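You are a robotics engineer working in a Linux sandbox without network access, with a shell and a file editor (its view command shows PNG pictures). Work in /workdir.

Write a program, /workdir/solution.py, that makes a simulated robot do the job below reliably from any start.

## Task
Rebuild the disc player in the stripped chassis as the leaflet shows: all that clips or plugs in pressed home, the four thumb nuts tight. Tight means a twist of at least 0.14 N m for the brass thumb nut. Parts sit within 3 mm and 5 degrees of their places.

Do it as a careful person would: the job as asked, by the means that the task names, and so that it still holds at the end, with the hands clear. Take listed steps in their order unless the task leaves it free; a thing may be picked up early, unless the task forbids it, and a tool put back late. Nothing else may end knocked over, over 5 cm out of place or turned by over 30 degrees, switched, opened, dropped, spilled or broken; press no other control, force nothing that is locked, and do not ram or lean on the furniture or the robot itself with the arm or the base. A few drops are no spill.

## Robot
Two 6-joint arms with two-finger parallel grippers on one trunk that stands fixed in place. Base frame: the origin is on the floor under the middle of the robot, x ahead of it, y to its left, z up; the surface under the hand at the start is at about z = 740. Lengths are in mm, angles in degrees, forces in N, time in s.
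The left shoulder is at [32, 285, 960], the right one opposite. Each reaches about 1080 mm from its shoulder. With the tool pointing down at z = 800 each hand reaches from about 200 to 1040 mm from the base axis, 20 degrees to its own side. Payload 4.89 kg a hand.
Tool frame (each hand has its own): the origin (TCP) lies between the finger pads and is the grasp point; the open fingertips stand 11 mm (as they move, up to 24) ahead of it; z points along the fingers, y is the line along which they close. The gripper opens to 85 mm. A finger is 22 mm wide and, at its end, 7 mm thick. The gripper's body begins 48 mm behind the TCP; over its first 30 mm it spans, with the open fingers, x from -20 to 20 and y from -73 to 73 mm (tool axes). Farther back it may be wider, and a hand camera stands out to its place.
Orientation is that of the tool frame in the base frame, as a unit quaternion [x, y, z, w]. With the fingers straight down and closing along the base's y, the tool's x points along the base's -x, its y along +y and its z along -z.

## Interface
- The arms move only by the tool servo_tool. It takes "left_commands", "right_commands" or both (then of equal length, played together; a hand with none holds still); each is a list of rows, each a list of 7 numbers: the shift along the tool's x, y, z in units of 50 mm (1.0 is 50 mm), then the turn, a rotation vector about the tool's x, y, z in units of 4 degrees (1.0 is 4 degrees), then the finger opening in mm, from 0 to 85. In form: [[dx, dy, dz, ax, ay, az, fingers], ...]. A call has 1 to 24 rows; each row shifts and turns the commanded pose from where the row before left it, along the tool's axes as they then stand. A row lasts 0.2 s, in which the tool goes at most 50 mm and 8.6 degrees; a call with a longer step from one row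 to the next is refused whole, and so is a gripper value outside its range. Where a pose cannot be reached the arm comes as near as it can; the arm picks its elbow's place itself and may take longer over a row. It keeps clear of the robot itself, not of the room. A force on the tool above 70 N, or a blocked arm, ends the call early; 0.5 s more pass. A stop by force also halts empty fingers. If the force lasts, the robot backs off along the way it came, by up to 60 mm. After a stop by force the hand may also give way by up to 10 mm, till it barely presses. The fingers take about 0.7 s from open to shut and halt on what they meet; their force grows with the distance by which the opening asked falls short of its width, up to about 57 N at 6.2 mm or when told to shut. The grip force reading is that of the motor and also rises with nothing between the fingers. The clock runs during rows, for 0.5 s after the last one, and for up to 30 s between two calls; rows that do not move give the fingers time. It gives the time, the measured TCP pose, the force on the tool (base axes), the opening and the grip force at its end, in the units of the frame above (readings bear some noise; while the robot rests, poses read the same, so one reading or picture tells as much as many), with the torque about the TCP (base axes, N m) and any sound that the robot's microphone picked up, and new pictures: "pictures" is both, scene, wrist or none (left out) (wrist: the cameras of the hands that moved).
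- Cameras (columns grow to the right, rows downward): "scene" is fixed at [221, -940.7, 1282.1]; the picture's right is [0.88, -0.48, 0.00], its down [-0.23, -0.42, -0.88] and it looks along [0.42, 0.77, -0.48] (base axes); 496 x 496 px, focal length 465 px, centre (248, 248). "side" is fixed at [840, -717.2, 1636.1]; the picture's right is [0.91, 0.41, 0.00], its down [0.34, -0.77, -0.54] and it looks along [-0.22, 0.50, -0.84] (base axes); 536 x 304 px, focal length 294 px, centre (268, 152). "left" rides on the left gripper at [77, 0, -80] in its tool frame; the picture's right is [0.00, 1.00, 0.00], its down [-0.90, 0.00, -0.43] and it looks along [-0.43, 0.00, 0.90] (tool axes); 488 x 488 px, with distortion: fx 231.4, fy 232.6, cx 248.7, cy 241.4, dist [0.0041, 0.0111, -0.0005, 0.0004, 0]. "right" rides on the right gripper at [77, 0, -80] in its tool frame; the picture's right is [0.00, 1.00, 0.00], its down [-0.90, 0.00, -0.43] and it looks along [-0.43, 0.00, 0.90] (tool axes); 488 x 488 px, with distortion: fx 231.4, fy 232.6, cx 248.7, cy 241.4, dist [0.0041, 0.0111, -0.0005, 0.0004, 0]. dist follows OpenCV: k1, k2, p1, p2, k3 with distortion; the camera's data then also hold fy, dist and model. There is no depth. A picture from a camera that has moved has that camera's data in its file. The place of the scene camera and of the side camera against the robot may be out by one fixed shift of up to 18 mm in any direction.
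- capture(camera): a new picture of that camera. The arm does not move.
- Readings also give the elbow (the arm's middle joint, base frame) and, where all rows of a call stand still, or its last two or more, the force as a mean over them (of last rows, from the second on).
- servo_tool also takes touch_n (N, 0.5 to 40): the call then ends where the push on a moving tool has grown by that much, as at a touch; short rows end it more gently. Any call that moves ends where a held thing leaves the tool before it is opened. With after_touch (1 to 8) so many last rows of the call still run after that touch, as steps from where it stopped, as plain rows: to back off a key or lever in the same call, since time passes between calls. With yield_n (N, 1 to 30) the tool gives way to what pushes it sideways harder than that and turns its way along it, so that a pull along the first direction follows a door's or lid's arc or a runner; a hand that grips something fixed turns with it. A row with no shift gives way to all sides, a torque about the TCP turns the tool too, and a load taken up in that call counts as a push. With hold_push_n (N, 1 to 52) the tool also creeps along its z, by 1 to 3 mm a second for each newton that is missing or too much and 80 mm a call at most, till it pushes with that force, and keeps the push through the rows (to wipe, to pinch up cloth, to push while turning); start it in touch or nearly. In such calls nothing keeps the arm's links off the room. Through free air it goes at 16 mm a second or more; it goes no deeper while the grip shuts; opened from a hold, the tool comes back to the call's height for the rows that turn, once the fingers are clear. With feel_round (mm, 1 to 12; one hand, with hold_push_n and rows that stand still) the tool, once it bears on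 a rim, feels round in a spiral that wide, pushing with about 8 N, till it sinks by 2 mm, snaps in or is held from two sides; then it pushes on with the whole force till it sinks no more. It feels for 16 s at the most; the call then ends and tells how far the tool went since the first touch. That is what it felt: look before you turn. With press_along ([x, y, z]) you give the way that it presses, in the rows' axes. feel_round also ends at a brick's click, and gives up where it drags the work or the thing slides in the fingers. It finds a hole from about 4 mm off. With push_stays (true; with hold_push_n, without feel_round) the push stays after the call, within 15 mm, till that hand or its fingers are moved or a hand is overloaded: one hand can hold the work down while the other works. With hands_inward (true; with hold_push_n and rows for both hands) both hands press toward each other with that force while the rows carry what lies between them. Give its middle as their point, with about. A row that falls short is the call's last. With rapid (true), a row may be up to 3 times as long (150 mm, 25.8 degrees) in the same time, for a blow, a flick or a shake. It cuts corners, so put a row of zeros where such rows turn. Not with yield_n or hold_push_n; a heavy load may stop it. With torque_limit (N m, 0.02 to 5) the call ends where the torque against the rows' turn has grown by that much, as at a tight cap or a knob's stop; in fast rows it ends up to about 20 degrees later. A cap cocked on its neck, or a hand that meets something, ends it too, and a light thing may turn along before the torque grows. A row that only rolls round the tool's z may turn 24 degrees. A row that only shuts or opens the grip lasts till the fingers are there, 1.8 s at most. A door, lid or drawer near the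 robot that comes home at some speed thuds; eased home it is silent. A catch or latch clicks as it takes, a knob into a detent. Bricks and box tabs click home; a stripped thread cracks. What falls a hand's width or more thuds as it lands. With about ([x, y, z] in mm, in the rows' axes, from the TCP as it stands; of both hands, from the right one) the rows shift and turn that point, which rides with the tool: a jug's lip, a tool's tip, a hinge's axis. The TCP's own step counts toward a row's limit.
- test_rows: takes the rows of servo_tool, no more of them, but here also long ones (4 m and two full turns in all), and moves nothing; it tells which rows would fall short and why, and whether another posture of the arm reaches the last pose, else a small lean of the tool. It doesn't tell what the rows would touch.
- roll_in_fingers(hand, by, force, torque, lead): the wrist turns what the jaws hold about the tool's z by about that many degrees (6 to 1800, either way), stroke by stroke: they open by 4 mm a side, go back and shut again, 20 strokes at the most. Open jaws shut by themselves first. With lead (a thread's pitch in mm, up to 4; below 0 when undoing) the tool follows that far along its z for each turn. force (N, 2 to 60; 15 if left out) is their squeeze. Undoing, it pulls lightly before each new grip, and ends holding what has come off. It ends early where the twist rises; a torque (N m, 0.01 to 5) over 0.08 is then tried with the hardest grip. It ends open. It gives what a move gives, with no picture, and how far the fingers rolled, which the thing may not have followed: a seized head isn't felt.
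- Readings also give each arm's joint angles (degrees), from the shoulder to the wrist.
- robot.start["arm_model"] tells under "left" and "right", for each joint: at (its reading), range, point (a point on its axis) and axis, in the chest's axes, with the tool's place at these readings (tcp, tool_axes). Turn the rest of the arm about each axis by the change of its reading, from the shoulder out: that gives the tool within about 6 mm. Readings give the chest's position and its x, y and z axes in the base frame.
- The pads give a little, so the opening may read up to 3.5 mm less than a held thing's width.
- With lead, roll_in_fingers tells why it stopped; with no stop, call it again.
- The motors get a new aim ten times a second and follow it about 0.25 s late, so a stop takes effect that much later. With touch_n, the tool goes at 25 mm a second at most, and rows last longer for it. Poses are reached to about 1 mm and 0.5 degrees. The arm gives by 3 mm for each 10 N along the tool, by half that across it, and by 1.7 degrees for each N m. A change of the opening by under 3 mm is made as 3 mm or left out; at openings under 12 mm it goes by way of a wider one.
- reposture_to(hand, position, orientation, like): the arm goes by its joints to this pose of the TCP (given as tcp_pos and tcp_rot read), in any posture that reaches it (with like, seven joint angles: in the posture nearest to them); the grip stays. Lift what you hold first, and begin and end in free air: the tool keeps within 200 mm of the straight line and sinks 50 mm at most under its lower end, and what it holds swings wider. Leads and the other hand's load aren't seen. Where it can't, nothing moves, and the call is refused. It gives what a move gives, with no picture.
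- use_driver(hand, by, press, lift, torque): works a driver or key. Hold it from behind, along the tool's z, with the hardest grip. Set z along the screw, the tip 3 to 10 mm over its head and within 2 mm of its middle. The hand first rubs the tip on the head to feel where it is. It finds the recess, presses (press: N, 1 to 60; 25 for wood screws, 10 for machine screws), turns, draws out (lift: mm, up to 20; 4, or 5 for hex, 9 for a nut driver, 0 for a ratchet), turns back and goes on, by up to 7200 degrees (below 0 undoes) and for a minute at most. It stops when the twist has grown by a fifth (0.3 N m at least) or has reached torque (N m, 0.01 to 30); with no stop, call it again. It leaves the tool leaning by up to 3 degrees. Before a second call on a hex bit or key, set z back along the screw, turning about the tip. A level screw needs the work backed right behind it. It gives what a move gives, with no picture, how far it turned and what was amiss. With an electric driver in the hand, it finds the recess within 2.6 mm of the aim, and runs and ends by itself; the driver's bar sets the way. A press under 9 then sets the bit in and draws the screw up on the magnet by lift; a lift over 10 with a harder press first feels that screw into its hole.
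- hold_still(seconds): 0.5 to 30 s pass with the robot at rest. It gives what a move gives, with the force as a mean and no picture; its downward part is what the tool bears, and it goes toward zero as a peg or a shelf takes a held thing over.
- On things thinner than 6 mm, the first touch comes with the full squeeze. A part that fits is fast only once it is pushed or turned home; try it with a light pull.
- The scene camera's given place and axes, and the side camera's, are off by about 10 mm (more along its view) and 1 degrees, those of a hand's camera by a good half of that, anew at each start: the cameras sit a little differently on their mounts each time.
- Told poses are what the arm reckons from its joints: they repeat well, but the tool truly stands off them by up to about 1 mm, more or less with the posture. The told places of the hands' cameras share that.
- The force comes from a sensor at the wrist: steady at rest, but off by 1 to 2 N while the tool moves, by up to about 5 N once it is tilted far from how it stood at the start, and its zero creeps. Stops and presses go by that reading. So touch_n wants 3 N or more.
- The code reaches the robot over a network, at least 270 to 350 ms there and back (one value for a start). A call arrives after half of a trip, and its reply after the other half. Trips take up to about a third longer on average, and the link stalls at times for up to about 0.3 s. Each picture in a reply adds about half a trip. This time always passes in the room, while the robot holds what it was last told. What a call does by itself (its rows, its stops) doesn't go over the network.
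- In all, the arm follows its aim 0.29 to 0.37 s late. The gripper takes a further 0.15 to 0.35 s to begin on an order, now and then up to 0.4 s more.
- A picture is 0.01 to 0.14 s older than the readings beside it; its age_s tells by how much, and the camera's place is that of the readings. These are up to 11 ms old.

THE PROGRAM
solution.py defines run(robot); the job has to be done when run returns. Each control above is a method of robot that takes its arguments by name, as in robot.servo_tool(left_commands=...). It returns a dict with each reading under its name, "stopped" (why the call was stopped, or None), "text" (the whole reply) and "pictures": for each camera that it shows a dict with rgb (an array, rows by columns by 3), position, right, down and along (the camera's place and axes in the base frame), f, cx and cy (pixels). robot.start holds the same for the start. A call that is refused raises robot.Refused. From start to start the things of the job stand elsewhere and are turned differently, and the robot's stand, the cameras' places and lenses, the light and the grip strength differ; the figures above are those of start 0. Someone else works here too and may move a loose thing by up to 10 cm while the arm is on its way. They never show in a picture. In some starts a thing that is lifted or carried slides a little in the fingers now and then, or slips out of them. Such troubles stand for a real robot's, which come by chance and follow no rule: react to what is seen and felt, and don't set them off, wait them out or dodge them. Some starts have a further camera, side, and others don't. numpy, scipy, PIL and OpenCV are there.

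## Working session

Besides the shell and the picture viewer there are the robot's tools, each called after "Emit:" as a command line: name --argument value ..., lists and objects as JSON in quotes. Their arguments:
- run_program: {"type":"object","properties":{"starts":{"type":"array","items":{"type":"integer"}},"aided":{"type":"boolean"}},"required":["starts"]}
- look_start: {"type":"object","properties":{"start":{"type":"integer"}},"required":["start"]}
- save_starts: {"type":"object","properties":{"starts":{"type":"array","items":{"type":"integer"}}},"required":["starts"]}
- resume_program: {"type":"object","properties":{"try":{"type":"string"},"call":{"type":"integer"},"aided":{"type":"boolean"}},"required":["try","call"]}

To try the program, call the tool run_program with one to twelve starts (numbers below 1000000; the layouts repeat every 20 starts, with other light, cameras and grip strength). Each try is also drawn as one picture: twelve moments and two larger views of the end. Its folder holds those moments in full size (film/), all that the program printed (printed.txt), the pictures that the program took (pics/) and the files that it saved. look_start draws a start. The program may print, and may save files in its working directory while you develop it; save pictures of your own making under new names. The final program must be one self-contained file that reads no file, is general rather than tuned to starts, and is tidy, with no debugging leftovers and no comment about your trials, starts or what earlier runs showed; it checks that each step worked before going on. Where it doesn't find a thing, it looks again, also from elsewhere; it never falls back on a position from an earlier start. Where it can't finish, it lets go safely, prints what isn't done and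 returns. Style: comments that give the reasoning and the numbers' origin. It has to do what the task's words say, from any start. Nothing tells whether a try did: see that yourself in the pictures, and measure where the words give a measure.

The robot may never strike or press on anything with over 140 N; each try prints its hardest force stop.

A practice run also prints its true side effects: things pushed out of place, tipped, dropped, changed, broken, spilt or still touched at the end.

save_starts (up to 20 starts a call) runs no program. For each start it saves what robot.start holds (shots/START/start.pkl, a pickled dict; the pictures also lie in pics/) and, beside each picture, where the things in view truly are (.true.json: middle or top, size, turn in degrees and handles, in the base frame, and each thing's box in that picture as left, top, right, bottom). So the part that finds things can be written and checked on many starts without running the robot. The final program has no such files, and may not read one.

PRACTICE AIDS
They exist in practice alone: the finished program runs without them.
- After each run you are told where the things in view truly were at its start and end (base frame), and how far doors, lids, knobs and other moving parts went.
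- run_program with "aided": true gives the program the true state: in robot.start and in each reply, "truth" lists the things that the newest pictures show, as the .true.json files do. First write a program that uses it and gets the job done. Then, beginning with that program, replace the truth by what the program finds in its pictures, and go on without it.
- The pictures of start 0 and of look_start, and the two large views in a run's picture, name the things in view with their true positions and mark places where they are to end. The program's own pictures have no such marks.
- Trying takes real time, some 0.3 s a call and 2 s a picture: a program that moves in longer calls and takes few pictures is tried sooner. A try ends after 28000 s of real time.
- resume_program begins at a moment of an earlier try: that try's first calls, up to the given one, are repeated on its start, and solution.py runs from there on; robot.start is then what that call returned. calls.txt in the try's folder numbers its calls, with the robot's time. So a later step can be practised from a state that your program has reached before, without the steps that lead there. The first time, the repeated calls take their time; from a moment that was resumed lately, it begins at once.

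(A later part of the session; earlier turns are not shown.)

```bash
cd /workdir && cat src/g_looking.py src/h_handling.py
```

```text
# ---------------------------------------------------------------------------------------------
# Looking round: the chassis, the cameras' seats and the loose parts
# ---------------------------------------------------------------------------------------------

# Where loose parts are looked for, in the player's frame: left of the chassis, right, behind.
AREAS = {1: ((-340, 130), (300, 530)), -1: ((-340, -530), (300, -130)), 0: ((90, -280), (240, 320))}


def missing(parts):
    return [part for part in parts if part.place is None]


class Looking:
    def __init__(self, robot):
        self.robot, self.room = robot, Workplace()
        self.arms = {arm.sign: arm for arm in (Arm(robot, "left"), Arm(robot, "right"))}
        self.active = None

    def travel(self, arm, goal, jaw=None, load=None, but=(), look=False):
        """Takes an arm to a pose through free air. But for a handover, only one arm at a time is
        over the bench."""
        if self.active not in (None, arm) and not self.room.still_hands:
            self.park(self.active)
        self.active = arm
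        opening = arm.opening if jaw is None else jaw
        if not all(self.room.sweeps_clear(each, arm.opening, opening) for each in (arm.aim, goal)):
            self.travel(arm, self.room.aloft(arm, arm.aim, None, CRUISE))
            arm.move([], jaw, rest=1)
        way = self.room.route(arm, arm.aim, goal, min(opening, 85), self.room.things(but), load)
        if way is None:
            raise Trouble("no free way for the arm")
        if load:  # it comes down by feel, since things may have been moved
            arrived = (arm.move(way[:-1], stride=30)
                       and arm.move([goal], stride=5, rest=1, look=look, touch_n=12))
        else:
            arrived = arm.move(way, jaw, rest=1, look=look)
        if not arrived:
            raise Trouble("the arm was stopped on its way")

    def can_go(self, arm, tool, jaw, room):
        """Whether the empty hand has a way to this pose, and so much room round it there."""
        things = self.room.things()
        return (self.room.free(arm, tool, jaw, things, room)
                and self.room.route(arm, arm.aim, tool, jaw, things) is not None)

    def park(self, arm):
        self.active = None
        self.travel(arm, shift(400, arm.sign * 330, 1000) @ DOWN)
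        self.active = None

    def look_from(self, arm, camera, yaw=0, tilt=12, jaw=85):
        """A view with the camera at or near this point of the player's frame, or None.

        The camera looks 25 degrees toward the fingers, so a tool tilted by 12 degrees sees what
        lies under it best; where that is too far out, the tool leans the other way."""
        frame = self.room.frame
        options = itertools.product((0, -12, -24, -36), (0, -30, -60, -90, 30), (0, -30, -60, -90))
        for lean, dx, dy in sorted(options, key=lambda each: np.hypot(*each[1:]) - 2 * each[0]):
            tool = frame @ turn(Z, yaw) @ turn(Y, tilt + lean) @ DOWN
            spot = apply(frame, np.add(camera, (dx, arm.sign * dy, 0)))
            tool = moved(tool, spot - (tool @ arm.eye.on_tool)[:3, 3])
            if self.can_go(arm, tool, jaw, 8):
                self.travel(arm, tool, jaw, look=True)
                return arm.view()
        return None

    def look_at(self, arm, point, offsets, height=200, tilt=12):
        """Views from a height over the mat, at these level offsets from a point."""
        x, y, _ = apply(inverse(self.room.frame), point)
        views = [self.look_from(arm, (x + dx, y + dy, height), tilt=tilt) for dx, dy in offsets]
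        return [view for view in views if view]

    def get_bearings(self, arm):
        """Finds the chassis and corrects the arm's camera by it. Returns the views taken."""
        start = self.robot.start
        views = [View(start["pictures"][arm.side], arm.eye, start[arm.side + "_opening"])]
        for x, y in ((590, 60), (500, 0), (680, 0), (590, 200)):  # where both arms can work
            self.travel(arm, shift(x, arm.sign * y, BENCH + 300) @ DOWN, 85, look=True)
            views.append(arm.view())
            find_fingers(arm.eye, views[-2:])
            frame, worth = find_chassis(views[-1:])
            if worth > 0.24:  # a chassis scores over 0.3
                break
        else:
            raise Trouble("the chassis was not found")
        self.room.frame = self.room.chassis = frame
        for x, y, yaw, tilt, jaw in ((-90, 20, 0, 0, 60), (-20, 160, -75, 0, 25),
                                     (0, -30, 75, 0, 85), (-140, 120, 0, -12, 85)):
            views.append(self.look_from(arm, (x, arm.sign * y, 200), arm.sign * yaw, tilt, jaw))
        views = [view for view in views[1:] if view]
        self.room.frame = self.room.chassis = calibrate(arm.eye, views, frame)[0]
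        find_cast(arm.eye, views, self.room.frame)
        return views

    def overview(self, arm, place):
        """Two views of a place from in front and above."""
        return self.look_at(arm, place[:3, 3], [(-110, -110), (-110, 110)], tilt=0)

    def see_chassis(self, arm):
        """Finds the chassis anew from above, in case it has been shifted."""
        room = self.room
        views = self.look_at(arm, room.chassis[:3, 3], [(-60, -60), (-60, 60)], 260)
        parts = [(part.kind.solid, inverse(room.chassis) @ part.place)
                 for part in room.parts if part.home]
        for guess in (room.chassis, find_chassis(views)[0]) if views else ():
            place, worth = fit_chassis(guess, views, (14, 6), parts)
            if worth > 0.3:
                room.move_chassis(place)
                break

    def sweep(self, arm, height=220, offset=0):
        """Views that show each spot on an arm's side of the bench from two places or more."""
        stations = [(-240, 270), (-100, 270), (40, 270), (110, 120 + 40 * arm.sign), (180, 270),
                    (180, 400), (40, 400), (-100, 400), (-240, 400)]
        return self.look_at(arm, self.room.frame[:3, 3],
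                            [(x + offset, arm.sign * (y - offset)) for x, y in stations], height)

    def find(self, parts, views, area, fallen=False, hints=()):
        """Looks for these parts in an area of the player's frame and near the hinted poses, and
        notes those that show. For the bench the chassis is blanked out of the pictures; if they
        may have fallen, its inside is searched as well, and they may lie askew."""
        if not views:
            return
        room, hiders = self.room, [(LEAFLET, self.room.frame @ self.room.leaflet)]
        outside = Relief(views, room.frame, area, hiders + [(CHASSIS, room.chassis)])
        ways = [(outside, on_the_bench)]
        if fallen:
            whole = Relief(views, room.frame, area, hiders)
            ways += [(whole, in_the_chassis), (whole, askew)]
        for kind in KINDS.values():
            wanted = [part for part in missing(parts) if part.kind is kind]
            if not wanted:
                continue
            things = [each for each in room.things() if each[0] not in (GROUND, FURNITURE)]
            covers = [each for each in things if each[0] is not HOLDERS]
            lists = [candidates(kind, [*kind.rests, *kind.falls * fallen], relief,
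                                stances(kind, relief, relief.heights(covers)), len(wanted) + 8)
                     for relief, stances in ways]
            found = search(kind, len(wanted), lists + [[hints]], views, things + room.decoys)
            for part, place in zip(wanted, found):
                part.place = place

    def look_round(self, parts, point, hints=()):
        """Looks for these parts within 130 mm of a point: a thing is moved by 100 mm at most.
        The panel's two ends show together only from farther off."""
        x, y, _ = apply(inverse(self.room.frame), point)
        scale = 1.7 if missing(parts)[0].kind.solid is PANEL else 1
        offsets = scale * np.array([(-70, -35), (-70, 35), (50, 60), (50, -60)])
        views = self.look_at(self.arms[1 if y > 0 else -1], point, offsets, scale * 200)
        self.find(parts, views, ((x - 130, y - 130), (x + 130, y + 130)), True, hints)

    def look_along(self, parts, side, height):
        self.find(parts, self.sweep(self.arms[side], height, 35), AREAS[side], True)

    def searches(self, parts, height):
        """Looks for these parts that together cover the bench, from other places than the
        survey's. Each is a function, to be called while a part is still missing."""
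        points = [(130, 130, 0), (130, -90, 0), (0, 90, 0), (0, -90, 0), (-190, 0, 0)]
        return ([functools.partial(self.look_along, parts, side, height) for side in self.arms]
                + [functools.partial(self.look_round, parts, point)
                   for point in apply(self.room.frame, points)])

    def survey(self):
        """Finds the chassis, the leaflet and the loose parts."""
        room, swept = self.room, {0: []}
        self.park(self.arms[-1])
        for side, arm in self.arms.items():
            swept[0] += self.get_bearings(arm)
            swept[side] = self.sweep(arm)
        for side in self.arms:  # a sweep's rear and inner views show what is behind the chassis
            for view in swept[side]:
                x, y, _ = apply(inverse(room.frame), view.camera[:3, 3])
                if x - side * y / 2 > -130:
                    swept[0].append(view)
        leaflet, worth = find_leaflet(swept[0], room.frame)
        if worth > 0.4:
            room.leaflet = inverse(room.frame) @ leaflet
        for side in (0, 1, -1):
            expected = [part for part in room.parts if part.kind.side == side]
            self.find(expected, swept[side], AREAS[side])
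        for side in (1, -1):
            if missing(room.parts):
                self.find(room.parts, swept[side], AREAS[side])
        for look in self.searches(room.parts, 170):
            if missing(room.parts):
                look()
# ---------------------------------------------------------------------------------------------
# Taking parts up and putting them down
# ---------------------------------------------------------------------------------------------

STEEPEST = -np.cos(np.radians(62))  # the tool leans no farther from straight down
ACROSS = 240  # farther over the robot's middle, an arm would meet the other one


@dataclass(eq=False)
class Goal:
    place: np.ndarray
    cost: float
    kind: str  # "seat", "holder", "mat", "hand" or "shove"

    def admits(self, grip):
        suits = {"seat": grip.seats, "hand": abs(grip.tool[1, 3]) > 14}  # room for a second hand
        return suits.get(self.kind, True) and (self.place @ grip.tool)[2, 2] < STEEPEST


@dataclass(eq=False)
class Plan:
    cost: float
    part: Part
    arm: Arm
    grip: Grip
    start: np.ndarray  # the part's pose, as the twin or spin that the grip is meant for
    opening: float  # of the fingers as they come down
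    goal: Goal
    hold: object = None  # the part's pose in the tool, while it is held
    onward: object = None  # the other hand's plan, if the part is to be handed over

    @property
    def tool(self):
        """The tool's pose as it takes the part."""
        return self.start @ self.grip.tool


def cheapest(plans):
    return min(filter(None, plans), key=lambda plan: plan.cost, default=None)


def back(tool, distance):
    return tool @ shift(0, 0, -distance)


class Handling(Looking):
    def strain(self, arm, tool):
        """A cost for the arm's posture: a turned wrist, a stretched elbow, a reach across."""
        joints = arm.joints(tool)
        if joints is None or arm.joints(back(tool, 45)) is None or arm.sign * tool[1, 3] < -ACROSS:
            return np.inf
        across_middle = -arm.sign * apply(inverse(self.room.frame), tool[:3, 3])[1]
        return ((joints[5] / 130) ** 2 + (max(0, 45 - joints[2]) / 25) ** 2
                + max(0, across_middle - 60) / 60 + (angle(tool[:3, 2], -Z) / 50) ** 2)

    def clears_ground(self, tool, opening):
        """The fingertips may brush the ground, but must miss the mat's edge."""
        return gap(moved(tool, 1.7 * Z), opening, [(GROUND, self.room.frame)], 1) >= 1

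    def room_to_open(self, arm, tool, width, things, slacks=(6, 4, 2.5, 1.5)):
        """The best opening for fingers that come to or leave this pose, and a cost for how
        tight it is there; each slack is a gap between a pad and the part."""
        best = np.inf, None
        if (not all(self.room.reaches(arm, back(tool, distance)) for distance in (30, 0))
                or gap(tool, width, things[1:], 0) < -1):
            return best
        for slack in slacks:
            opening = min(width + 2 * slack, 85)
            least = 4 if self.clears_ground(tool, opening) else 0
            for distance in (0, 12, 30):
                if least > 0:
                    least = gap(back(tool, distance), opening, things[1:], least)
            if least > 0:
                best = min(best, (2 / (least + 0.5) + 2 / slack - 0.7, opening))
            if least >= 4:
                break
        return best

    def ways(self, part, goals, shunned, shallower, arms):
        """Every arm, grip and start with which a part might be taken to the goals if nothing were
        in the way, as (least cost in all, cost of taking, arm, grip, start, goals with costs)."""
        starts = part.kind.spun(part.place, 7.5 if shallower else 15, self.room.frame[:3, 0])
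        for grip in part.kind.grips:
            grip = replace(grip, tool=back(grip.tool, shallower))
            wanted = [goal for goal in goals if goal.admits(grip)]
            if not wanted or shallower > grip.spare:
                continue
            takes = [(start, tool) for start, tool in zip(starts, starts @ grip.tool)
                     if tool[2, 2] < STEEPEST
                     and all(self.clears_ground(tool, grip.width + more) for more in (0, 3))]
            for arm in arms if takes else ():
                ends = sorted(((goal.cost + self.strain(arm, goal.place @ grip.tool), goal)
                               for goal in wanted), key=first)
                for start, tool in takes:
                    failures = sum(apart(tool, each)[1] < 20 for each in shunned)
                    cost = self.strain(arm, tool) + grip.cost + 2 * failures
                    yield cost + ends[0][0], cost, arm, grip, start, ends

    def plan(self, part, goals, shunned=(), shallower=0, arms=()):
        """The cheapest way to take a part up and let it go at one of the goals, or None.
        Tool poses like the shunned ones have failed before, and cost more."""
        things, best, least = self.room.things(but=[part]), None, np.inf
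        lasting = things[:len(things) - len(self.room.still_hands)]

        @functools.cache
        def leaving(arm, grip, goal):
            tool = moved(goal.place @ grip.tool, grip.short * Z)
            return self.room_to_open(arm, tool, grip.width, lasting, (2,))[0]

        ways = self.ways(part, goals, shunned, shallower, arms or self.arms.values())
        for bound, cost, arm, grip, start, ends in sorted(ways, key=first):
            if bound >= least:
                break
            tight, opening = self.room_to_open(arm, start @ grip.tool, grip.width, things)
            for end, goal in ends:
                if cost + tight + end >= least:
                    break
                total = cost + tight + end + leaving(arm, grip, goal)
                if total < least:
                    best, least = Plan(total, part, arm, grip, start, opening, goal), total
        return best

    def resting_places(self, part, rank=0):
        """Goals for a part that cannot go from where it lies to its seat: upright, which for
        the tuner is in its holder, or failing that any way up on a free piece of the mat."""
        kind, goals = part.kind, []
        if kind.solid is TUNER:
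            goals.append(Goal(self.room.frame @ HOLDER_OF[TUNER], 0, "holder"))
        for side, (k, (rest, _)) in itertools.product(self.arms, enumerate(kind.rests)):
            if k or kind.solid not in HOLDER_OF:  # what has a holder cannot stand by itself
                lying = rest @ pose(-kind.solid.centre)
                lying = moved(lying, -Z * kind.solid.bottom(lying))
                spot = pose(self.room.free_spot(side, [part], rank))
                goals += [Goal(spot @ turn(Z, yaw) @ each, 6 if k else 0, "mat")
                          for yaw in range(0, 360, 30)
                          for each in (kind.spun(lying, 90) if k else [lying])]
        return goals

    def plan_handover(self, part, seats, shunned):
        """For a flat part that has fallen over: a plan to lift it by its edges and hold it out,
        so that the other hand can take it by its faces. Each hand then leans by 45 degrees to
        its own side. None if there is no such plan."""
        plans = []
        for side, giver in self.arms.items() if part.kind.solid in (DISPLAY, PANEL) else ():
            between = self.room.frame @ shift(-60, 0, 150) @ turn(X, side * 45)
            places = [between @ turn(Z, yaw) @ pose(-part.kind.solid.centre) for yaw in (-90, 90)]
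            plan = self.plan(part, [Goal(each, 0, "hand") for each in places], shunned, 0, [giver])
            if plan:
                tool = plan.goal.place @ plan.grip.tool
                with part.supposed_at(plan.goal.place), self.room.hand_at(tool, plan.grip.width):
                    plan.onward = self.plan(part, seats, arms=[self.arms[-side]])
                plans.append(plan.onward and plan)
        return cheapest(plans)

    def touches(self, part, heading, things):
        """The arms and tool poses with which the shut fingers can shift a part along a heading:
        from behind it, or if it rolls, from on top."""
        solid, spin, lying, tools = part.kind.solid, part.kind.spin, part.place, []
        heights = apply(lying, solid.creases(1)[0])[:, 2] + fingertip(0)
        rolls = spin is not None and abs(lying[2, :3] @ spin) < 0.5
        for share in (0, -0.25, 0.25, -0.45, 0.45) if rolls else ():
            x, y, _ = apply(lying, solid.centre + share * spin * solid.size)
            tools += [shift(x, y, heights.max()) @ turn(Z, yaw) @ DOWN @ shift(aside, 0, 0)
                      for aside in (0, -7, 7) for yaw in range(0, 360, 15)]
        x, y, _ = apply(lying, solid.centre)
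        for yaw in range(0, 360, 30):
            tools.append(shift(x, y, heights.min() + 2.5) @ turn(Z, yaw) @ DOWN)
            while gap(tools[-1], 0, [(solid, lying)], 3) < 3:
                tools[-1] = moved(tools[-1], -3 * heading)
        return ((arm, tool) for tool, arm in itertools.product(tools, self.arms.values())
                if self.strain(arm, tool) < 4 and self.room.free(arm, tool, 0, things, 1.5))

    def plan_shove(self, part):
        """For a part that no grip suits: a plan to shove it with the shut fingers to where it can
        be gripped, or at least has more room. None if there is none."""
        solid, lying, things = part.kind.solid, part.place, self.room.things(but=[part])

        def room(way, things, limit):
            lifted = solid, moved(lying, way + 2 * Z)  # or the ground under it would count
            return min(clearance(lifted, thing, limit) for thing in things)

        def follows(arm, tool, ways):
            return all(self.room.free(arm, moved(tool, way), 0, things, 1) for way in ways)

        plans, far_fetched = [], 100
        for length, degrees in itertools.product((30, 70, 120), range(0, 360, 30)):
            if not degrees and any(plan.cost < far_fetched for plan in plans):
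                break
            heading = turn(Z, degrees)[:3, 0]
            ways = np.outer(np.linspace(6, length, length // 10), heading)
            if min(room(way, things, 0) for way in ways) < room(0, things, 0) - 0.3:
                continue
            touches = self.touches(part, heading, things)
            arm, tool = next((each for each in touches if follows(*each, ways)), (None, None))
            goal = Goal(moved(lying, ways[-1]), 0, "shove")
            with part.supposed_at(goal.place):
                onward = arm and self.plan(part, [goal])
            gain = room(ways[-1], things[1:], 40) - room(0, things[1:], 40)
            if onward or (arm and gain > 3):
                cost = onward.cost if onward else 2 * far_fetched - gain
                plans.append(Plan(cost, part, arm, Grip(inverse(lying) @ tool), lying, 0, goal))
        return cheapest(plans)

    def shove(self, plan):
        """Fingers that land on the part roll it along under 4 N; beside it, they just push."""
        arm, way = plan.arm, (plan.goal.place - plan.start)[:3, 3] * (1, 1, 0)
        on_top = gap(plan.tool, 0, [(plan.part.kind.solid, plan.start)], 3) < 2.9
        self.travel(arm, moved(plan.tool, 12 * Z), 0)
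        arm.lower(15 if on_top else 12, 3)
        arm.move([moved(arm.aim, way)], stride=2, **{"hold_push_n" if on_top else "touch_n": 4})
        arm.move([moved(arm.aim, 25 * Z)], stride=5)
        plan.part.place = None
        self.look_round([plan.part], plan.start[:3, 3] + way / 2)

    def close_views(self, plan, aslant=(-60, 0, -55)):
        """Two views of a grip's place, taken with the hand turned as for the grip: the arm's own
        errors are then the same in the pictures as in the grip. They are taken from far enough
        for the fingers to close in there."""
        arm, views = plan.arm, []
        for offsets in ([aslant, (0, 55, -50), (0, -55, -50), (-30, 0, -70), (0, 0, -80)],
                        [(0, 0, -30), (0, 0, -40), (0, 0, -60)]):
            for jaw, offset in itertools.product((85, 45), offsets):
                tool = plan.tool @ pose(offset)
                if (self.can_go(arm, tool, jaw, 5)
                        and self.room.sweeps_clear(tool, jaw, plan.opening)):
                    self.travel(arm, tool, jaw, look=True)
                    views.append(arm.view())
                    break
        if not views:
            raise Trouble("there is no place to look from")
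        return views

    def close_look(self, plan):
        """Measures the part's pose from near by. Tells whether the plan still suits it."""
        part, kind, solid = plan.part, plan.part.kind, plan.part.kind.solid
        things = self.room.things(but=[part])
        others, views, guesses = things[1:], [], kind.mistakes(part.place)
        if solid is PANEL:  # from over its middle, neither its face nor its ends show
            views = self.overview(plan.arm, part.place)
            guesses = [by_its_buttons(part.place, views, others)]
        views += self.close_views(plan)
        score, worth, place = measure(solid, guesses, views, others)
        # The last view must show it by itself: it may have been moved since the first.
        _, last_worth = fit(solid, place, views[-1:], play(solid, place) / 10, others, 4)
        if score < 0.3 or worth < 0.27 or last_worth < 0.17:
            self.room.note_miss(part)
            raise Lost("it is not where it was")
        if solid is NUT:
            place = by_its_hole(place, views)
        # Two views give a small part's height and lean less well than the surface under it does.
        # Laid flat, a fit loses up to 0.07 of its worth; over 0.12 if the part really leans.
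        flat = kind.settled(place, self.room.frame[2, 3])
        if flat is not None:
            freedom = play(solid, flat) * (0.67, 0.67, 0.1, 0.015, 0.015, 1)
            flat, flat_worth = fit(solid, flat, views, freedom, others, 6)
            place = flat if flat_worth > worth - 0.09 else place
        distance, degrees = kind.apart(place, part.place)
        part.place, plan.start = place, kind.nearest(place, plan.start)
        if distance > 1:
            _, plan.opening = self.room_to_open(plan.arm, plan.tool, plan.grip.width, things)
        return distance < 4 and degrees < 10 and plan.opening is not None

    def grasp(self, plan):
        """Comes down on the part and shuts the fingers. Returns the part's pose in the tool."""
        arm, grip, tool = plan.arm, plan.grip, plan.tool
        arm.move([back(tool, -(inverse(tool) @ arm.aim)[2, 3])], plan.opening, rest=2)
        if not arm.move([tool], stride=5, touch_n=6) and apart(arm.tool, tool)[0] > 2.5:
            raise Lost("the fingers met something")
        arm.settle(tool, (1.2, 1.2, 0.7))
        hold = inverse(arm.tool) @ plan.start
        arm.move([], 0, rest=3)
        # The pads give by up to 3.5 mm, and a damper by 3 mm more.
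        if not max(grip.width - 6.5, 1.5) < arm.opening < grip.width + 1.5:
            arm.move([], plan.opening, rest=1)
            raise Lost("the fingers did not close on it")
        return shift(0, -(hold @ grip.tool)[1, 3], 0) @ hold  # the pads have centred it

    def take(self, plan):
        """Grasps the part and lifts it. None weighs over 3 N."""
        arm, unloaded = plan.arm, plan.arm.force[2]
        hold = self.grasp(plan)
        lifted = arm.move([moved(arm.aim, 20 * Z)], stride=5, touch_n=25)
        if not lifted or unloaded - arm.force[2] > 7:
            arm.move([plan.tool], stride=3, touch_n=25)
            arm.move([], plan.opening, rest=1)
            raise Lost("it does not come free")
        plan.hold = hold

    def take_over(self, plan):
        """Shuts the second hand on a part that the first holds out. A part that lay on its face
        may have been taken end for end; this is the first look at that side."""
        part, kind, onward = plan.part, plan.part.kind, plan.onward
        far_side = np.sign(onward.tool[:3, 1] @ plan.arm.tool[:3, 2])
        views = self.close_views(onward, (0, 80 * far_side, -50))
        place = measure(kind.solid, kind.mistakes(part.place), views, self.room.still_hands)[2]
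        if apart(place, part.place)[1] > 90:
            plan.start, plan.hold = (each @ inverse(part.place) @ place
                                     for each in (plan.start, plan.hold))
            raise Trouble("it is held out the wrong way round")
        onward.start = place
        onward.hold = self.grasp(onward)

    def hand_over(self, plan):
        """Passes the held part to the other hand. The plan then goes on as that hand's."""
        giver, onward = plan.arm, plan.onward
        self.bring_over(plan, plan.goal.place, 0)
        plan.part.place = onward.start = giver.tool @ plan.hold
        try:
            with self.room.hand_at(giver.tool, giver.opening):
                self.take_over(plan)
            self.let_go(plan)
            vars(plan).update(vars(onward), start=self.room.frame @ HOLDER_OF[plan.part.kind.solid])
        finally:
            plan.part.place, empty = None, self.arms[-plan.arm.sign]
            with self.room.hand_at(plan.arm.tool, plan.arm.opening):
                empty.move([back(empty.aim, 50)], stride=15)
                self.park(empty)
            self.active = plan.arm

    def see_held(self, plan, view):
        """Corrects the held part's pose in the tool by a picture. It may sit as it was gripped,
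        have sagged and turned between the pads, have slid any way between them or, if held by
        a boss, have rolled. One view tells little, so a wider guess has to fit clearly better."""
        solid, place, tries = plan.part.kind.solid, view.tool @ plan.hold, []
        pinch = inverse(plan.hold) @ shift(0, 0, fingertip(plan.arm.opening) - 5)
        sag = leeway(pinch, (0.15, 0.15, 0.15), (0.1, 3, 0.5))
        sag[:3, 2] = 3 * place[2, :3]
        guesses = [(leeway(pinch, (0.15, 0.15, 0.15), (0.1, 0.3, 0.5)), 6, 0), (sag, 24, 0.05),
                   (leeway(pinch, (2, 0.2, 3), (0.2, 5, 0.7)), 28, 0.11)]
        if solid in (BRIDGE, DRIVE, DECODER):
            guesses.append((leeway(pinch, (1, 0.2, 2), (0.5, 1, 3)), 28, 0.08))
        for freedom, reach, doubt in guesses:
            found, worth = fit(solid, place, [view], freedom, (), reach)
            before, after = (len(view.edges(solid, each, (), 1)) + 1 for each in (place, found))
            worth *= min(after / before, 1) ** 0.5  # turning faint edges out of sight is no merit
            # A squeezed damper fits no guess well, so the bar is lower where the first fits badly.
            if not doubt or worth > min(0.33, 2 * tries[0][0] + 0.1):
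                tries.append((worth - doubt, found))
        plan.hold = inverse(view.tool) @ max(tries, key=first)[1]

    def bring_over(self, plan, place, height):
        """Carries the part to a height over a pose. Returns a view from there."""
        self.travel(plan.arm, moved(place, height * Z) @ inverse(plan.hold),
                    load=(plan.part.kind.solid, plan.hold), but=[plan.part], look=True)
        view = plan.arm.view()
        self.see_held(plan, view)
        return view

    def put_down(self, plan, place, short):
        """Sets the part down at a pose; the fingers may meet the ground short of it."""
        arm = plan.arm
        self.bring_over(plan, place, short + 30)
        arm.move([moved(place, (short + 12) * Z) @ inverse(plan.hold)], stride=5, touch_n=6)
        arm.lower(18, 4)
        plan.part.place = place
        self.let_go(plan)

    def let_go(self, plan):
        plan.arm.move([], plan.grip.width + 4.5, rest=2)
        plan.hold = None
        plan.arm.move([back(plan.arm.aim, 30)], stride=10, look=True)
```

```bash
cd /workdir && cat src/i_fitting.py src/j_job.py; cat dev/head.txt; cat dev/t_plan.py
```

```text
# ---------------------------------------------------------------------------------------------
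# Putting parts in
# ---------------------------------------------------------------------------------------------

TIGHT = 0.2  # N m: the task's 0.14 and a margin for the wrist sensor's noise
PITCH = 0.8  # the studs are M5


class Fitting(Handling):
    def carrier(self, step):
        return next((part for part in self.room.parts if part.kind.name == step.carrier), None)

    def seat(self, step):
        carrier = self.carrier(step)
        return (carrier.place if carrier else self.room.chassis) @ pose(step.seat)

    def see_seat(self, step, views, others):
        """Corrects the poses of the chassis and of the part's carrier by views of the seat."""
        room, carrier = self.room, self.carrier(step)
        things = [each for each in others if each[0] not in (GROUND, CHASSIS)]
        for shifts, turns, reach in (((1, 1, 0.3), 0.2, 8), ((5, 5, 0.3), 1, 24)):
            freedom = leeway(LEVEL, shifts, (0.02, 0.02, turns))
            place, worth = fit(CHASSIS, room.chassis, views, freedom, things, reach)
            if worth > 0.3:
                break
        else:
            raise Trouble("the chassis is not where it was")
        room.move_chassis(place)
        if carrier:
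            solid, freedom = carrier.kind.solid, leeway(LEVEL, (0.5, 0.5, 0.3), (0.02, 0.02, 0.15))
            things = [each for each in others if each[0] not in (GROUND, solid)]
            carrier.place, _ = fit(solid, carrier.place, views, freedom, things, 6)

    def blind(self, plan):
        """Whether the hand's own view of the seat would mislead: from over the panel it shows
        only the far wall, and from a leaning tool it is too flat to tell distances."""
        return plan.part.kind.solid is PANEL or angle(plan.arm.tool[:3, 2], -Z) > 30

    def line_up(self, step, plan):
        """Brings a held part just over its seat or holder. Returns the tool's pose for having the
        part right in it."""
        arm, kind, goal = plan.arm, plan.part.kind, plan.goal
        view = self.bring_over(plan, goal.place, kind.entry + 14)
        if goal.kind == "seat":
            if not self.blind(plan):
                held = kind.solid, view.tool @ plan.hold
                self.see_seat(step, [view], self.room.things(but=[plan.part]) + [held])
            goal.place = kind.nearest(self.seat(step), goal.place)
        seated = kind.nearest(goal.place, arm.tool @ plan.hold) @ inverse(plan.hold)
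        over = moved(seated, Z * (kind.entry + 2.5))
        arm.move([over], stride=5, touch_n=6)
        arm.settle(over, (0.4, 0.4, 1.5))
        return seated

    def find_wall(self, arm, seat, hold):
        """The panel has 0.6 mm to spare at either end, and pivots in the fingers if one lands on
        a side wall. So one end is dipped between the walls (44 mm high, their ribs 30) and slid
        along until it meets its own; then the other end follows. Returns the seat as felt."""
        end, along = shift(0, PANEL.size[1] / 2, 0), seat[:3, 1]
        tipped = seat @ shift(0, 0, 37) @ end @ turn(X, -2.5) @ inverse(end) @ inverse(hold)
        inside = moved(tipped, -5 * along)
        arm.move([moved(inside, 11 * Z), inside], stride=3, touch_n=5)
        if arm.move([moved(tipped, 6 * along)], stride=0.7, touch_n=4):
            raise Trouble("the side wall was not felt")
        seat = moved(seat, along * (along @ (arm.tool - tipped)[:3, 3]))
        arm.move([seat @ shift(0, 0.2, 37) @ inverse(hold)], stride=2)
        arm.settle(seat @ shift(0, -0.6, 36) @ inverse(hold), (0.4, 0.4, 2), yaw=0.12)
        return seat @ shift(0, -0.6, 0)

    def sink(self, arm, seated, entry, rest, end, force):
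        """Lowers a held part toward end over its seat. Where it sticks it gets a push, and then
        feels round for the way in. Tells whether it got down to about rest over its seat, or so
        near that a slide in the fingers may be the cause: feeling on would drag the chassis."""
        mark, idle, near = np.inf, 0, rest + np.clip(entry / 2 - rest, 2, 6)
        for action in itertools.islice(itertools.cycle("lpf"), 15):
            if action == "l":
                arm.lower(arm.tool[2, 3] - seated[2, 3] - end)
            elif action == "p" or not idle:
                arm.push(force)
            else:
                arm.push(force, feel_round=3)
            height = arm.tool[2, 3] - seated[2, 3]
            mark, idle = (height, 0) if height < mark - 2 else (mark, idle + 1)
            if height < rest + 2 or (height < near and idle) or idle > 5:
                break
        return height < near

    def insert(self, step, plan):
        """Takes the held part down to its clips, its thread or its seat. Returns the tool's pose
        with the part right home."""
        arm, kind, short = plan.arm, plan.part.kind, plan.grip.short
        force = 20 if kind.solid is FUSE else 10  # it would roll off its clips if only laid on them
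        for _ in range(2):
            seated = self.line_up(step, plan)
            # Fingers that cannot follow stop at the same height however deep they hold the part.
            deeper = max(0, (seated @ plan.hold @ plan.grip.tool - seated)[2, 3])
            rest = max(short and short + deeper, kind.catch * (plan.goal.kind == "seat"))
            if kind.solid is PANEL:  # once well between its ribs, it is safe to let go
                seat = self.find_wall(arm, seated @ plan.hold, plan.hold)
                seated, rest = seat @ inverse(plan.hold), 5
            if self.sink(arm, seated, kind.entry, rest, short - 2 if short else -4, force):
                # Feeling round may have dragged the loose chassis along.
                drag = (arm.tool - seated)[:3, 3] * (1, 1, 0)
                if plan.goal.kind == "seat" and np.linalg.norm(drag) > 2.5:
                    self.room.move_chassis(moved(self.room.chassis, drag))
                    return moved(seated, drag)
                return seated
            rise = seated[2, 3] + kind.entry + 14 - arm.tool[2, 3]
            arm.move([moved(arm.aim, rise * Z)], stride=8)
        raise Trouble("it does not go in")

    def press(self, arm, forces, lowest):
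        """Raises the push step by step until a clip snaps: the jolt that follows is about twice
        the push. Gives up where the tool sinks below lowest, as when the fingers slide."""
        snaps = arm.snaps
        for force in forces:
            arm.push(force)
            if arm.snaps > snaps or arm.tool[2, 3] < lowest or arm.reply["stopped"]:
                break

    def press_top(self, arm, part, forces):
        """Presses on a part with the tips of the shut fingers, then draws back to look."""
        things = self.room.things(but=[part])
        tools = [part.place @ grip.tool for grip in grips(*part.kind.top, 0)]
        tool = min(tools, key=lambda each: (self.strain(arm, each) + apart(each, arm.aim)[1] / 90
                                            - gap(each, 0, things, 2)))
        over = moved(tool, Z * (part.kind.catch + 7))
        self.travel(arm, moved(over, 12 * Z), 0)
        arm.move([over], stride=5, touch_n=5)
        arm.settle(over, (0.8, 0.8, 2))
        if not arm.lower(part.kind.catch + 10):
            raise Lost("it is not felt at its seat")
        self.press(arm, forces, tool[2, 3] - 2)
        arm.move([moved(arm.aim, (10 + 0.45 * arm.force[2]) * Z)])  # the arm first unbends
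        arm.move([moved(arm.aim, 20 * Z)], 50, rest=1, look=True)

    def see_seated(self, step, plan, up):
        """How far over its seat the camera now shows a part, which may be as much as up."""
        part, solid = plan.part, plan.part.kind.solid
        edge_on = self.blind(plan) or solid is DISPLAY
        views = self.overview(plan.arm, part.place) if edge_on else [plan.arm.view()]
        with contextlib.suppress(Trouble):
            self.see_seat(step, views, self.room.things())
            part.place = part.kind.nearest(self.seat(step), part.place)
        lean, others = min(2, 60 / solid.extent), self.room.things(but=[part])[1:]
        freedom = leeway(upright_at(solid, part.place), (0.5, 0.5, 1.5), [lean] * 3)
        place, worth = max((fit(solid, moved(part.place, height * Z), views, freedom, others, 8)
                            for height in np.arange(0, up + 1, 3.0)), key=second)
        # The display and the switch are thin enough to slip down beside their guides.
        for aside in (-6 * X, 6 * X) if solid in (DISPLAY, SWITCH) else ():
            freedom = leeway(pose(solid.centre), (0.7, 0.7, 0.3), (0.3, 4, 1))
            beside, worth_beside = fit(solid, part.place @ pose(aside), views, freedom, others)
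            if worth_beside > worth + 0.03:
                part.place = beside
                raise Lost("it stands beside its seat")
        if worth < 0.18:  # a black part against the dark notch still gets 0.25
            raise Lost("it does not show at its seat")
        return (apply(place, solid.centre) - apply(part.place, solid.centre))[2]

    def screw_on(self, plan, seated):
        """Runs a nut down its stud, some six turns. It is tight when a further try at the full
        twist hardly turns it."""
        arm = plan.arm
        arm.roll(450, TIGHT, PITCH)
        plan.hold = None
        for _ in range(7):
            # Once the thread has taken, the fingers stay at one height and let the nut sink
            # between them. They creep as they roll, so they are set back each time.
            upright = swing(arm.tool[:3, 2], -Z) @ arm.tool
            level = pose(seated[:3, 3] + plan.grip.short * Z, upright[:3, :3])
            if arm.opening < plan.grip.width:
                arm.move([], plan.grip.width + 9, rest=2)
            arm.move([level], stride=2, touch_n=5)
            arm.settle(level, (0.8, 0.8, 0.7))
            tight, degrees = arm.roll(900, TIGHT, PITCH / 100)  # with no lead, no stop is told
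            if degrees < 15:
                break
        arm.move([back(arm.aim, 30)], stride=10, look=True)
        return tight

    def put_in(self, step, plan):
        """Seats the held part, and presses or screws it home. What clips in is home when it has
        been heard to snap; the rest when it shows at the height of its seat."""
        arm, part, kind = plan.arm, plan.part, plan.part.kind
        short, snaps = plan.grip.short, arm.snaps
        seated = self.insert(step, plan)
        part.place = seated @ plan.hold
        if kind.solid is NUT:
            tight = self.screw_on(plan, seated)
            part.home = self.see_seated(step, plan, kind.catch) < 2.5 and tight
            if not part.home:
                raise Stuck("it did not come tight on its seat")
            return
        if not short and arm.snaps == snaps:
            # Over about 40 N the fingers slide; what merely drops in gets one light push.
            self.press(arm, range(10, 35, 6) if kind.catch else [10], seated[2, 3] - 1.5)
        self.let_go(plan)
        # Push fits take up to 45 N; what was pressed in the grip goes on from where that ended.
        forces = range(8 if short else 28, 53, 4) if kind.catch else [10, 20]
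        for presses_left in range(5 if kind.top else 0, -1, -1):
            highest = max(kind.catch or 6, short)
            height = 0 if arm.snaps > snaps else self.see_seated(step, plan, highest)
            part.home = arm.snaps > snaps if kind.catch else height < 2.5
            if part.home:
                return
            if presses_left:
                self.press_top(arm, part, forces)
        part.place = moved(part.place, height * Z)
        raise Trouble("it did not go home")
# ---------------------------------------------------------------------------------------------
# The job
# ---------------------------------------------------------------------------------------------

class Job(Fitting):
    plan_in_hand = None

    def loose(self, step):
        return [part for part in self.room.parts if part.kind.name == step.name and not part.home]

    def choose(self, step, shunned):
        """The best next move for a step: a part of its kind to the seat, or else to a place
        from which it can get there. Shallower grips, a second hand and shoving come last."""
        kind = KINDS[step.name]
        loose = [part for part in self.loose(step) if part.place is not None]
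        seats = [Goal(place, 0, "seat") for place in kind.spun(self.seat(step), 30)
                 if kind.solid is not FUSE or place[2, 2] > 0.99]
        plans = [self.plan(part, seats, shunned) for part in loose]
        for shallower, rank in itertools.product((0, 0.7, 1.5, 3), range(3)):
            for part in () if any(plans) else loose:
                goals = self.resting_places(part, rank)
                plans.append(self.way_round(part, goals, seats, shunned, shallower))
        return (cheapest(plans)
                or cheapest(self.plan_handover(part, seats, shunned) for part in loose)
                or cheapest(map(self.plan_shove, loose)))

    def way_round(self, part, goals, seats, *conditions):
        """The best move to one of these resting places from which the part can go on to its
        seat, at once or by way of a better resting place. None if there is none."""
        while plan := self.plan(part, goals, *conditions):
            goal = plan.goal
            better = [each for each in goals if each.cost < goal.cost]
            with part.supposed_at(goal.place):
                if self.plan(part, seats) or self.way_round(part, better, seats):
                    break
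            goals = [each for each in goals if max(part.kind.apart(each.place, goal.place)) > 1]
        return plan

    def move_part(self, step, plan):
        if plan.goal.kind == "shove":
            return self.shove(plan)
        self.take(plan)
        if plan.goal.kind == "hand":
            self.hand_over(plan)
        if plan.goal.kind == "mat":
            self.put_down(plan, plan.goal.place, plan.grip.short)
        elif plan.goal.kind == "holder":
            plan.part.place = self.insert(step, plan) @ plan.hold
            self.let_go(plan)
        else:
            self.put_in(step, plan)

    def put_back(self, plan):
        """Sets a held part down where it was taken, or else on a free piece of the mat."""
        solid = plan.part.kind.solid
        spot = self.room.free_spot(plan.arm.sign, but=[plan.part])
        foot = *apply(plan.start, solid.centre)[:2], solid.bottom(plan.start)
        for place in (plan.start, moved(plan.start, spot - foot)):
            try:
                return self.put_down(plan, place, 0)
            except Lost:
                raise
            except Trouble:
                self.draw_back(plan.arm)
        raise Stuck("it cannot be set down")

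    def recover(self, plan, lost):
        """Frees the hand after a failed move, and sees where the part and the chassis are now."""
        arm, part, carried = plan.arm, plan.part, plan.hold is not None
        if carried and lost:
            arm.move([], rest=4)  # fingers that have lost their hold need this long to shut
        if carried and arm.opening > 1.5:
            with contextlib.suppress(Lost):
                self.draw_back(arm)
                self.put_back(plan)
            lost = plan.hold is not None
        spot = (arm.tool if plan.hold is not None or part.place is None else part.place)[:3, 3]
        plan.hold = None
        self.draw_back(arm)
        with contextlib.suppress(Trouble):
            self.see_chassis(arm)
        if lost:
            hints, part.place = [] if part.place is None else [part.place], None
            with contextlib.suppress(Trouble):
                self.look_round([part], spot, hints)

    def draw_back(self, arm):
        """Takes the hand out of any tight place, by the way it came."""
        if arm is self.active and arm.tool[2, 3] < self.room.frame[2, 3] + 110:
            arm.move([back(arm.aim, 30)], stride=5, touch_n=20)

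    def look_anew(self, step, shunned, searches):
        """With no move in sight: seeks the step's parts where they seemed to be, then all over, and
        returns the first plan that comes of it. What cannot be moved may be something else."""
        loose = self.loose(step)
        closer = [functools.partial(self.look_round, loose, part.place[:3, 3])
                  for part in loose if part.place is not None]
        for look in closer + searches:
            if look in searches:  # if its find proves false, the other searches come first
                searches.append(searches.pop(0))
            for part in loose:
                part.place = None
            with contextlib.suppress(Trouble):
                look()
            if plan := self.choose(step, shunned):
                return plan
        raise Stuck("it was not found, or cannot be taken as it lies")

    def attempt(self, step, plan):
        """Has a close look at the plan's part, and moves it if the plan still suits."""
        part, kind = plan.part, plan.part.kind
        if kind.solid is PANEL:  # its far ends need the chassis's yaw to 0.2 degrees
            self.see_chassis(plan.arm)
        suits = self.close_look(plan)
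        part.home = not kind.catch and max(kind.apart(part.place, self.seat(step))) < 2.5
        if suits and not part.home:
            self.move_part(step, plan)

    def carry_out(self, step):
        """Tries a step until it is done. Turning a part over may take three moves by itself."""
        loose, shunned = self.loose(step), []
        searches = self.searches(loose, 170) + self.searches(loose, 260)
        for _ in range(20):
            plan = self.choose(step, shunned) or self.look_anew(step, shunned, searches)
            self.plan_in_hand = plan
            try:
                self.attempt(step, plan)
            except Trouble as trouble:
                print(f"{step.name}: {trouble}")
                shunned.append(plan.tool)
                self.recover(plan, isinstance(trouble, Lost))
            if plan.part.home:
                return
        raise Stuck("it failed too often")

    def work(self):
        self.survey()
        for step in STEPS:
            self.carry_out(step)

    def leave(self):
        """Sets down whatever is still held, and takes the hands away."""
        plan, arm = self.plan_in_hand, self.active
        if plan and plan.hold is not None:
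            with contextlib.suppress(Trouble):
                arm.lower(max(arm.tool[2, 3] - BENCH, 1), 4)
            self.let_go(plan)
        if arm:
            try:
                self.park(arm)
            except Trouble:
                arm.move([moved(arm.aim, 100 * Z)], stride=5, touch_n=15)


def run(robot):
    job = Job(robot)
    for stage in (job.work, job.leave):
        try:
            stage()
        except Exception as reason:  # whatever it is, the hand has to let go and the end be told
            print(f"Gave up: {reason}.")
    left = [part.kind.name for part in job.room.parts if not part.home]
    print("Not done: " + ", ".join(left) if left else "The player is rebuilt.")
"""Rebuilds the disc player in its stripped chassis, in the order of the leaflet.

The hand cameras are first corrected by their own fingers and by the chassis. Every part is
modelled as a few boxes and cylinders, and is found by fitting that model's edges and colours to
pictures from several places. For each step a grip is planned that suits both the way the part
lies and its seat; a part that lies badly is first turned over on the mat. The part is measured
again from near by, in the fingers, and at its seat; it goes in by feel, and is pressed till it
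snaps or screwed till it is tight. What has been moved or dropped is looked for and taken anew.
"""

exec(open('/workdir/dev/rec.py').read())
class Fake: pass
def job_of(n):
    D=pickle.load(open(f'/workdir/data/s{n}.pkl','rb'));c=pickle.load(open(f'/workdir/data/cal{n}.pkl','rb'));r=Fake();r.start=dict(D['start']);r.start['text']=''
    fake=dict(position=[0,0,0],right=[1,0,0],down=[0,1,0],along=[0,0,1]);r.start['pictures']=dict(left=fake,right=fake)
    job=Job(r);R=job.room;R.frame=R.chassis=c['frame']
    for name,s,p in pickle.load(open(f'/workdir/data/det{n}.pkl','rb')):
        f=KINDS[name].settled(p,R.frame[2,3]);next(q for q in R.parts if q.kind.name==name and q.place is None).place=p if f is None else f
    lf=pickle.load(open('/workdir/data/leaf.pkl','rb'));R.leaflet=lf.get(n,R.leaflet)
    R.parts[17].place=R.frame@shift(157,40,0)
    return job
def dry(job,plan):
    R=job.room;arm=plan.arm;K=plan.part.kind;tool=plan.start@plan.grip.tool;hold=inverse(plan.grip.tool);msg=''
    park=shift(400,arm.sign*330,1000)@DOWN;things=R.things();at=park;n=0
    for options in ([(-60, 0, -55), (0, 55, -50), (0, -55, -50), (-30, 0, -70), (0, 0, -80)],[(0, 0, -30), (0, 0, -40)]):
        for o in options:
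            spot=tool@shift(*o)
            if R.free(arm,spot,85,things,5) and R.route(arm,at,spot,85,things): at=spot;n+=1;break
    if n<2: msg+=f'!look{n}'
    over=moved(plan.goal.place,Z*(K.entry+6 if plan.goal.kind!='mat' else plan.grip.short+15))@plan.grip.tool
    if not R.route(arm,moved(tool,20*Z),over,plan.grip.width,R.things([plan.part]),(K.solid,hold)): msg+='!carry'
    plan.part.place=plan.goal.place
    if not R.route(arm,back(moved(plan.goal.place@plan.grip.tool,plan.grip.short*Z),30),park,plan.grip.width+5,R.things()): msg+='!leave'
    return msg
def why(job,part,goals):
    from collections import Counter
    R=job.room;K=part.kind;things=R.things([part]);names={id(v):k for k,v in globals().items() if isinstance(v,Solid)}
    def blk(arm,tool,w,sl):
        if tool[2,2]>=STEEPEST: return None
        if arm.joints(tool) is None or arm.joints(back(tool,45)) is None: return 'reach'
        if not R.reaches(arm,tool) or not R.reaches(arm,back(tool,30)): return 'arm'
        g=[(min(gap(t,o,[th],4) for t,o in ([(moved(tool,1.7*Z),w),(moved(tool,1.7*Z),min(85,w+2*sl))] if th[0] is GROUND else [(back(tool,d),min(85,w+2*sl)) for d in(0,12,30)]))-(th[0] is GROUND),names[id(th[0])]) for th in things];m=min(g)
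        return 'ok' if m[0]>=0 else f'{m[1]}{m[0]:.0f}'
    for k,g in enumerate(K.grips):
        if k%2: continue
        a=Counter(blk(arm,s@gg.tool,g.width,2.5) for arm in [job.arms[1 if (inverse(R.frame)@part.place)[1,3]>0 else -1]] for gg in K.grips[k:k+2] for s in (K.spun(part.place,15) if K.spin is not None else [part.place]));a.pop(None,0)
        b=Counter(blk(arm,moved(o.place@gg.tool,g.short*Z),g.width,2) for arm in [job.arms[1 if (inverse(R.frame)@part.place)[1,3]>0 else -1]] for gg in K.grips[k:k+2] for o in goals if g.seats or o.kind!='seat');b.pop(None,0)
        if a: print('    grip',k//2,dict(a.most_common(5)),'ok' in a,'->',dict(b.most_common(4)))
if __name__=='__main__':
  for n in map(int,sys.argv[1:]):
    job=job_of(n);line='';t0=time.time()
    for step in STEPS:
        chain=[]
        for _ in range(4):
            plan=job.choose(step,())
            if not plan:
                p=next(p for p in job.room.parts if p.kind.name==step.name and not p.home);L=inverse(job.room.frame)@p.place
                if os.environ.get('W'): print('  ',step.name);why(job,p,[Goal(g,0,'seat') for g in p.kind.spun(job.seat(step),30)]+job.resting_places(p))
                chain.append(f'NONE{apply(L,p.kind.solid.centre).round().astype(int).tolist()}z{L[:3,2].round(1).tolist()}'.replace(' ',''));p.place=job.seat(step);p.home=True;break
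            chain.append(f'{plan.arm.side[0]}{gname(plan)}{plan.goal.kind[0]}{plan.cost:.1f}'+dry(job,plan))
            if plan.goal.kind=='seat': plan.part.home=True;break
        if len(chain)>1 or not plan or plan.cost>3 or '!' in chain[0]: line+=f' {step.name.split()[-1][:4] if "board" not in step.name else step.name[:4]}:'+'>'.join(chain)
    print(n-20,f'{time.time()-t0:.0f}s',line,flush=True)
```

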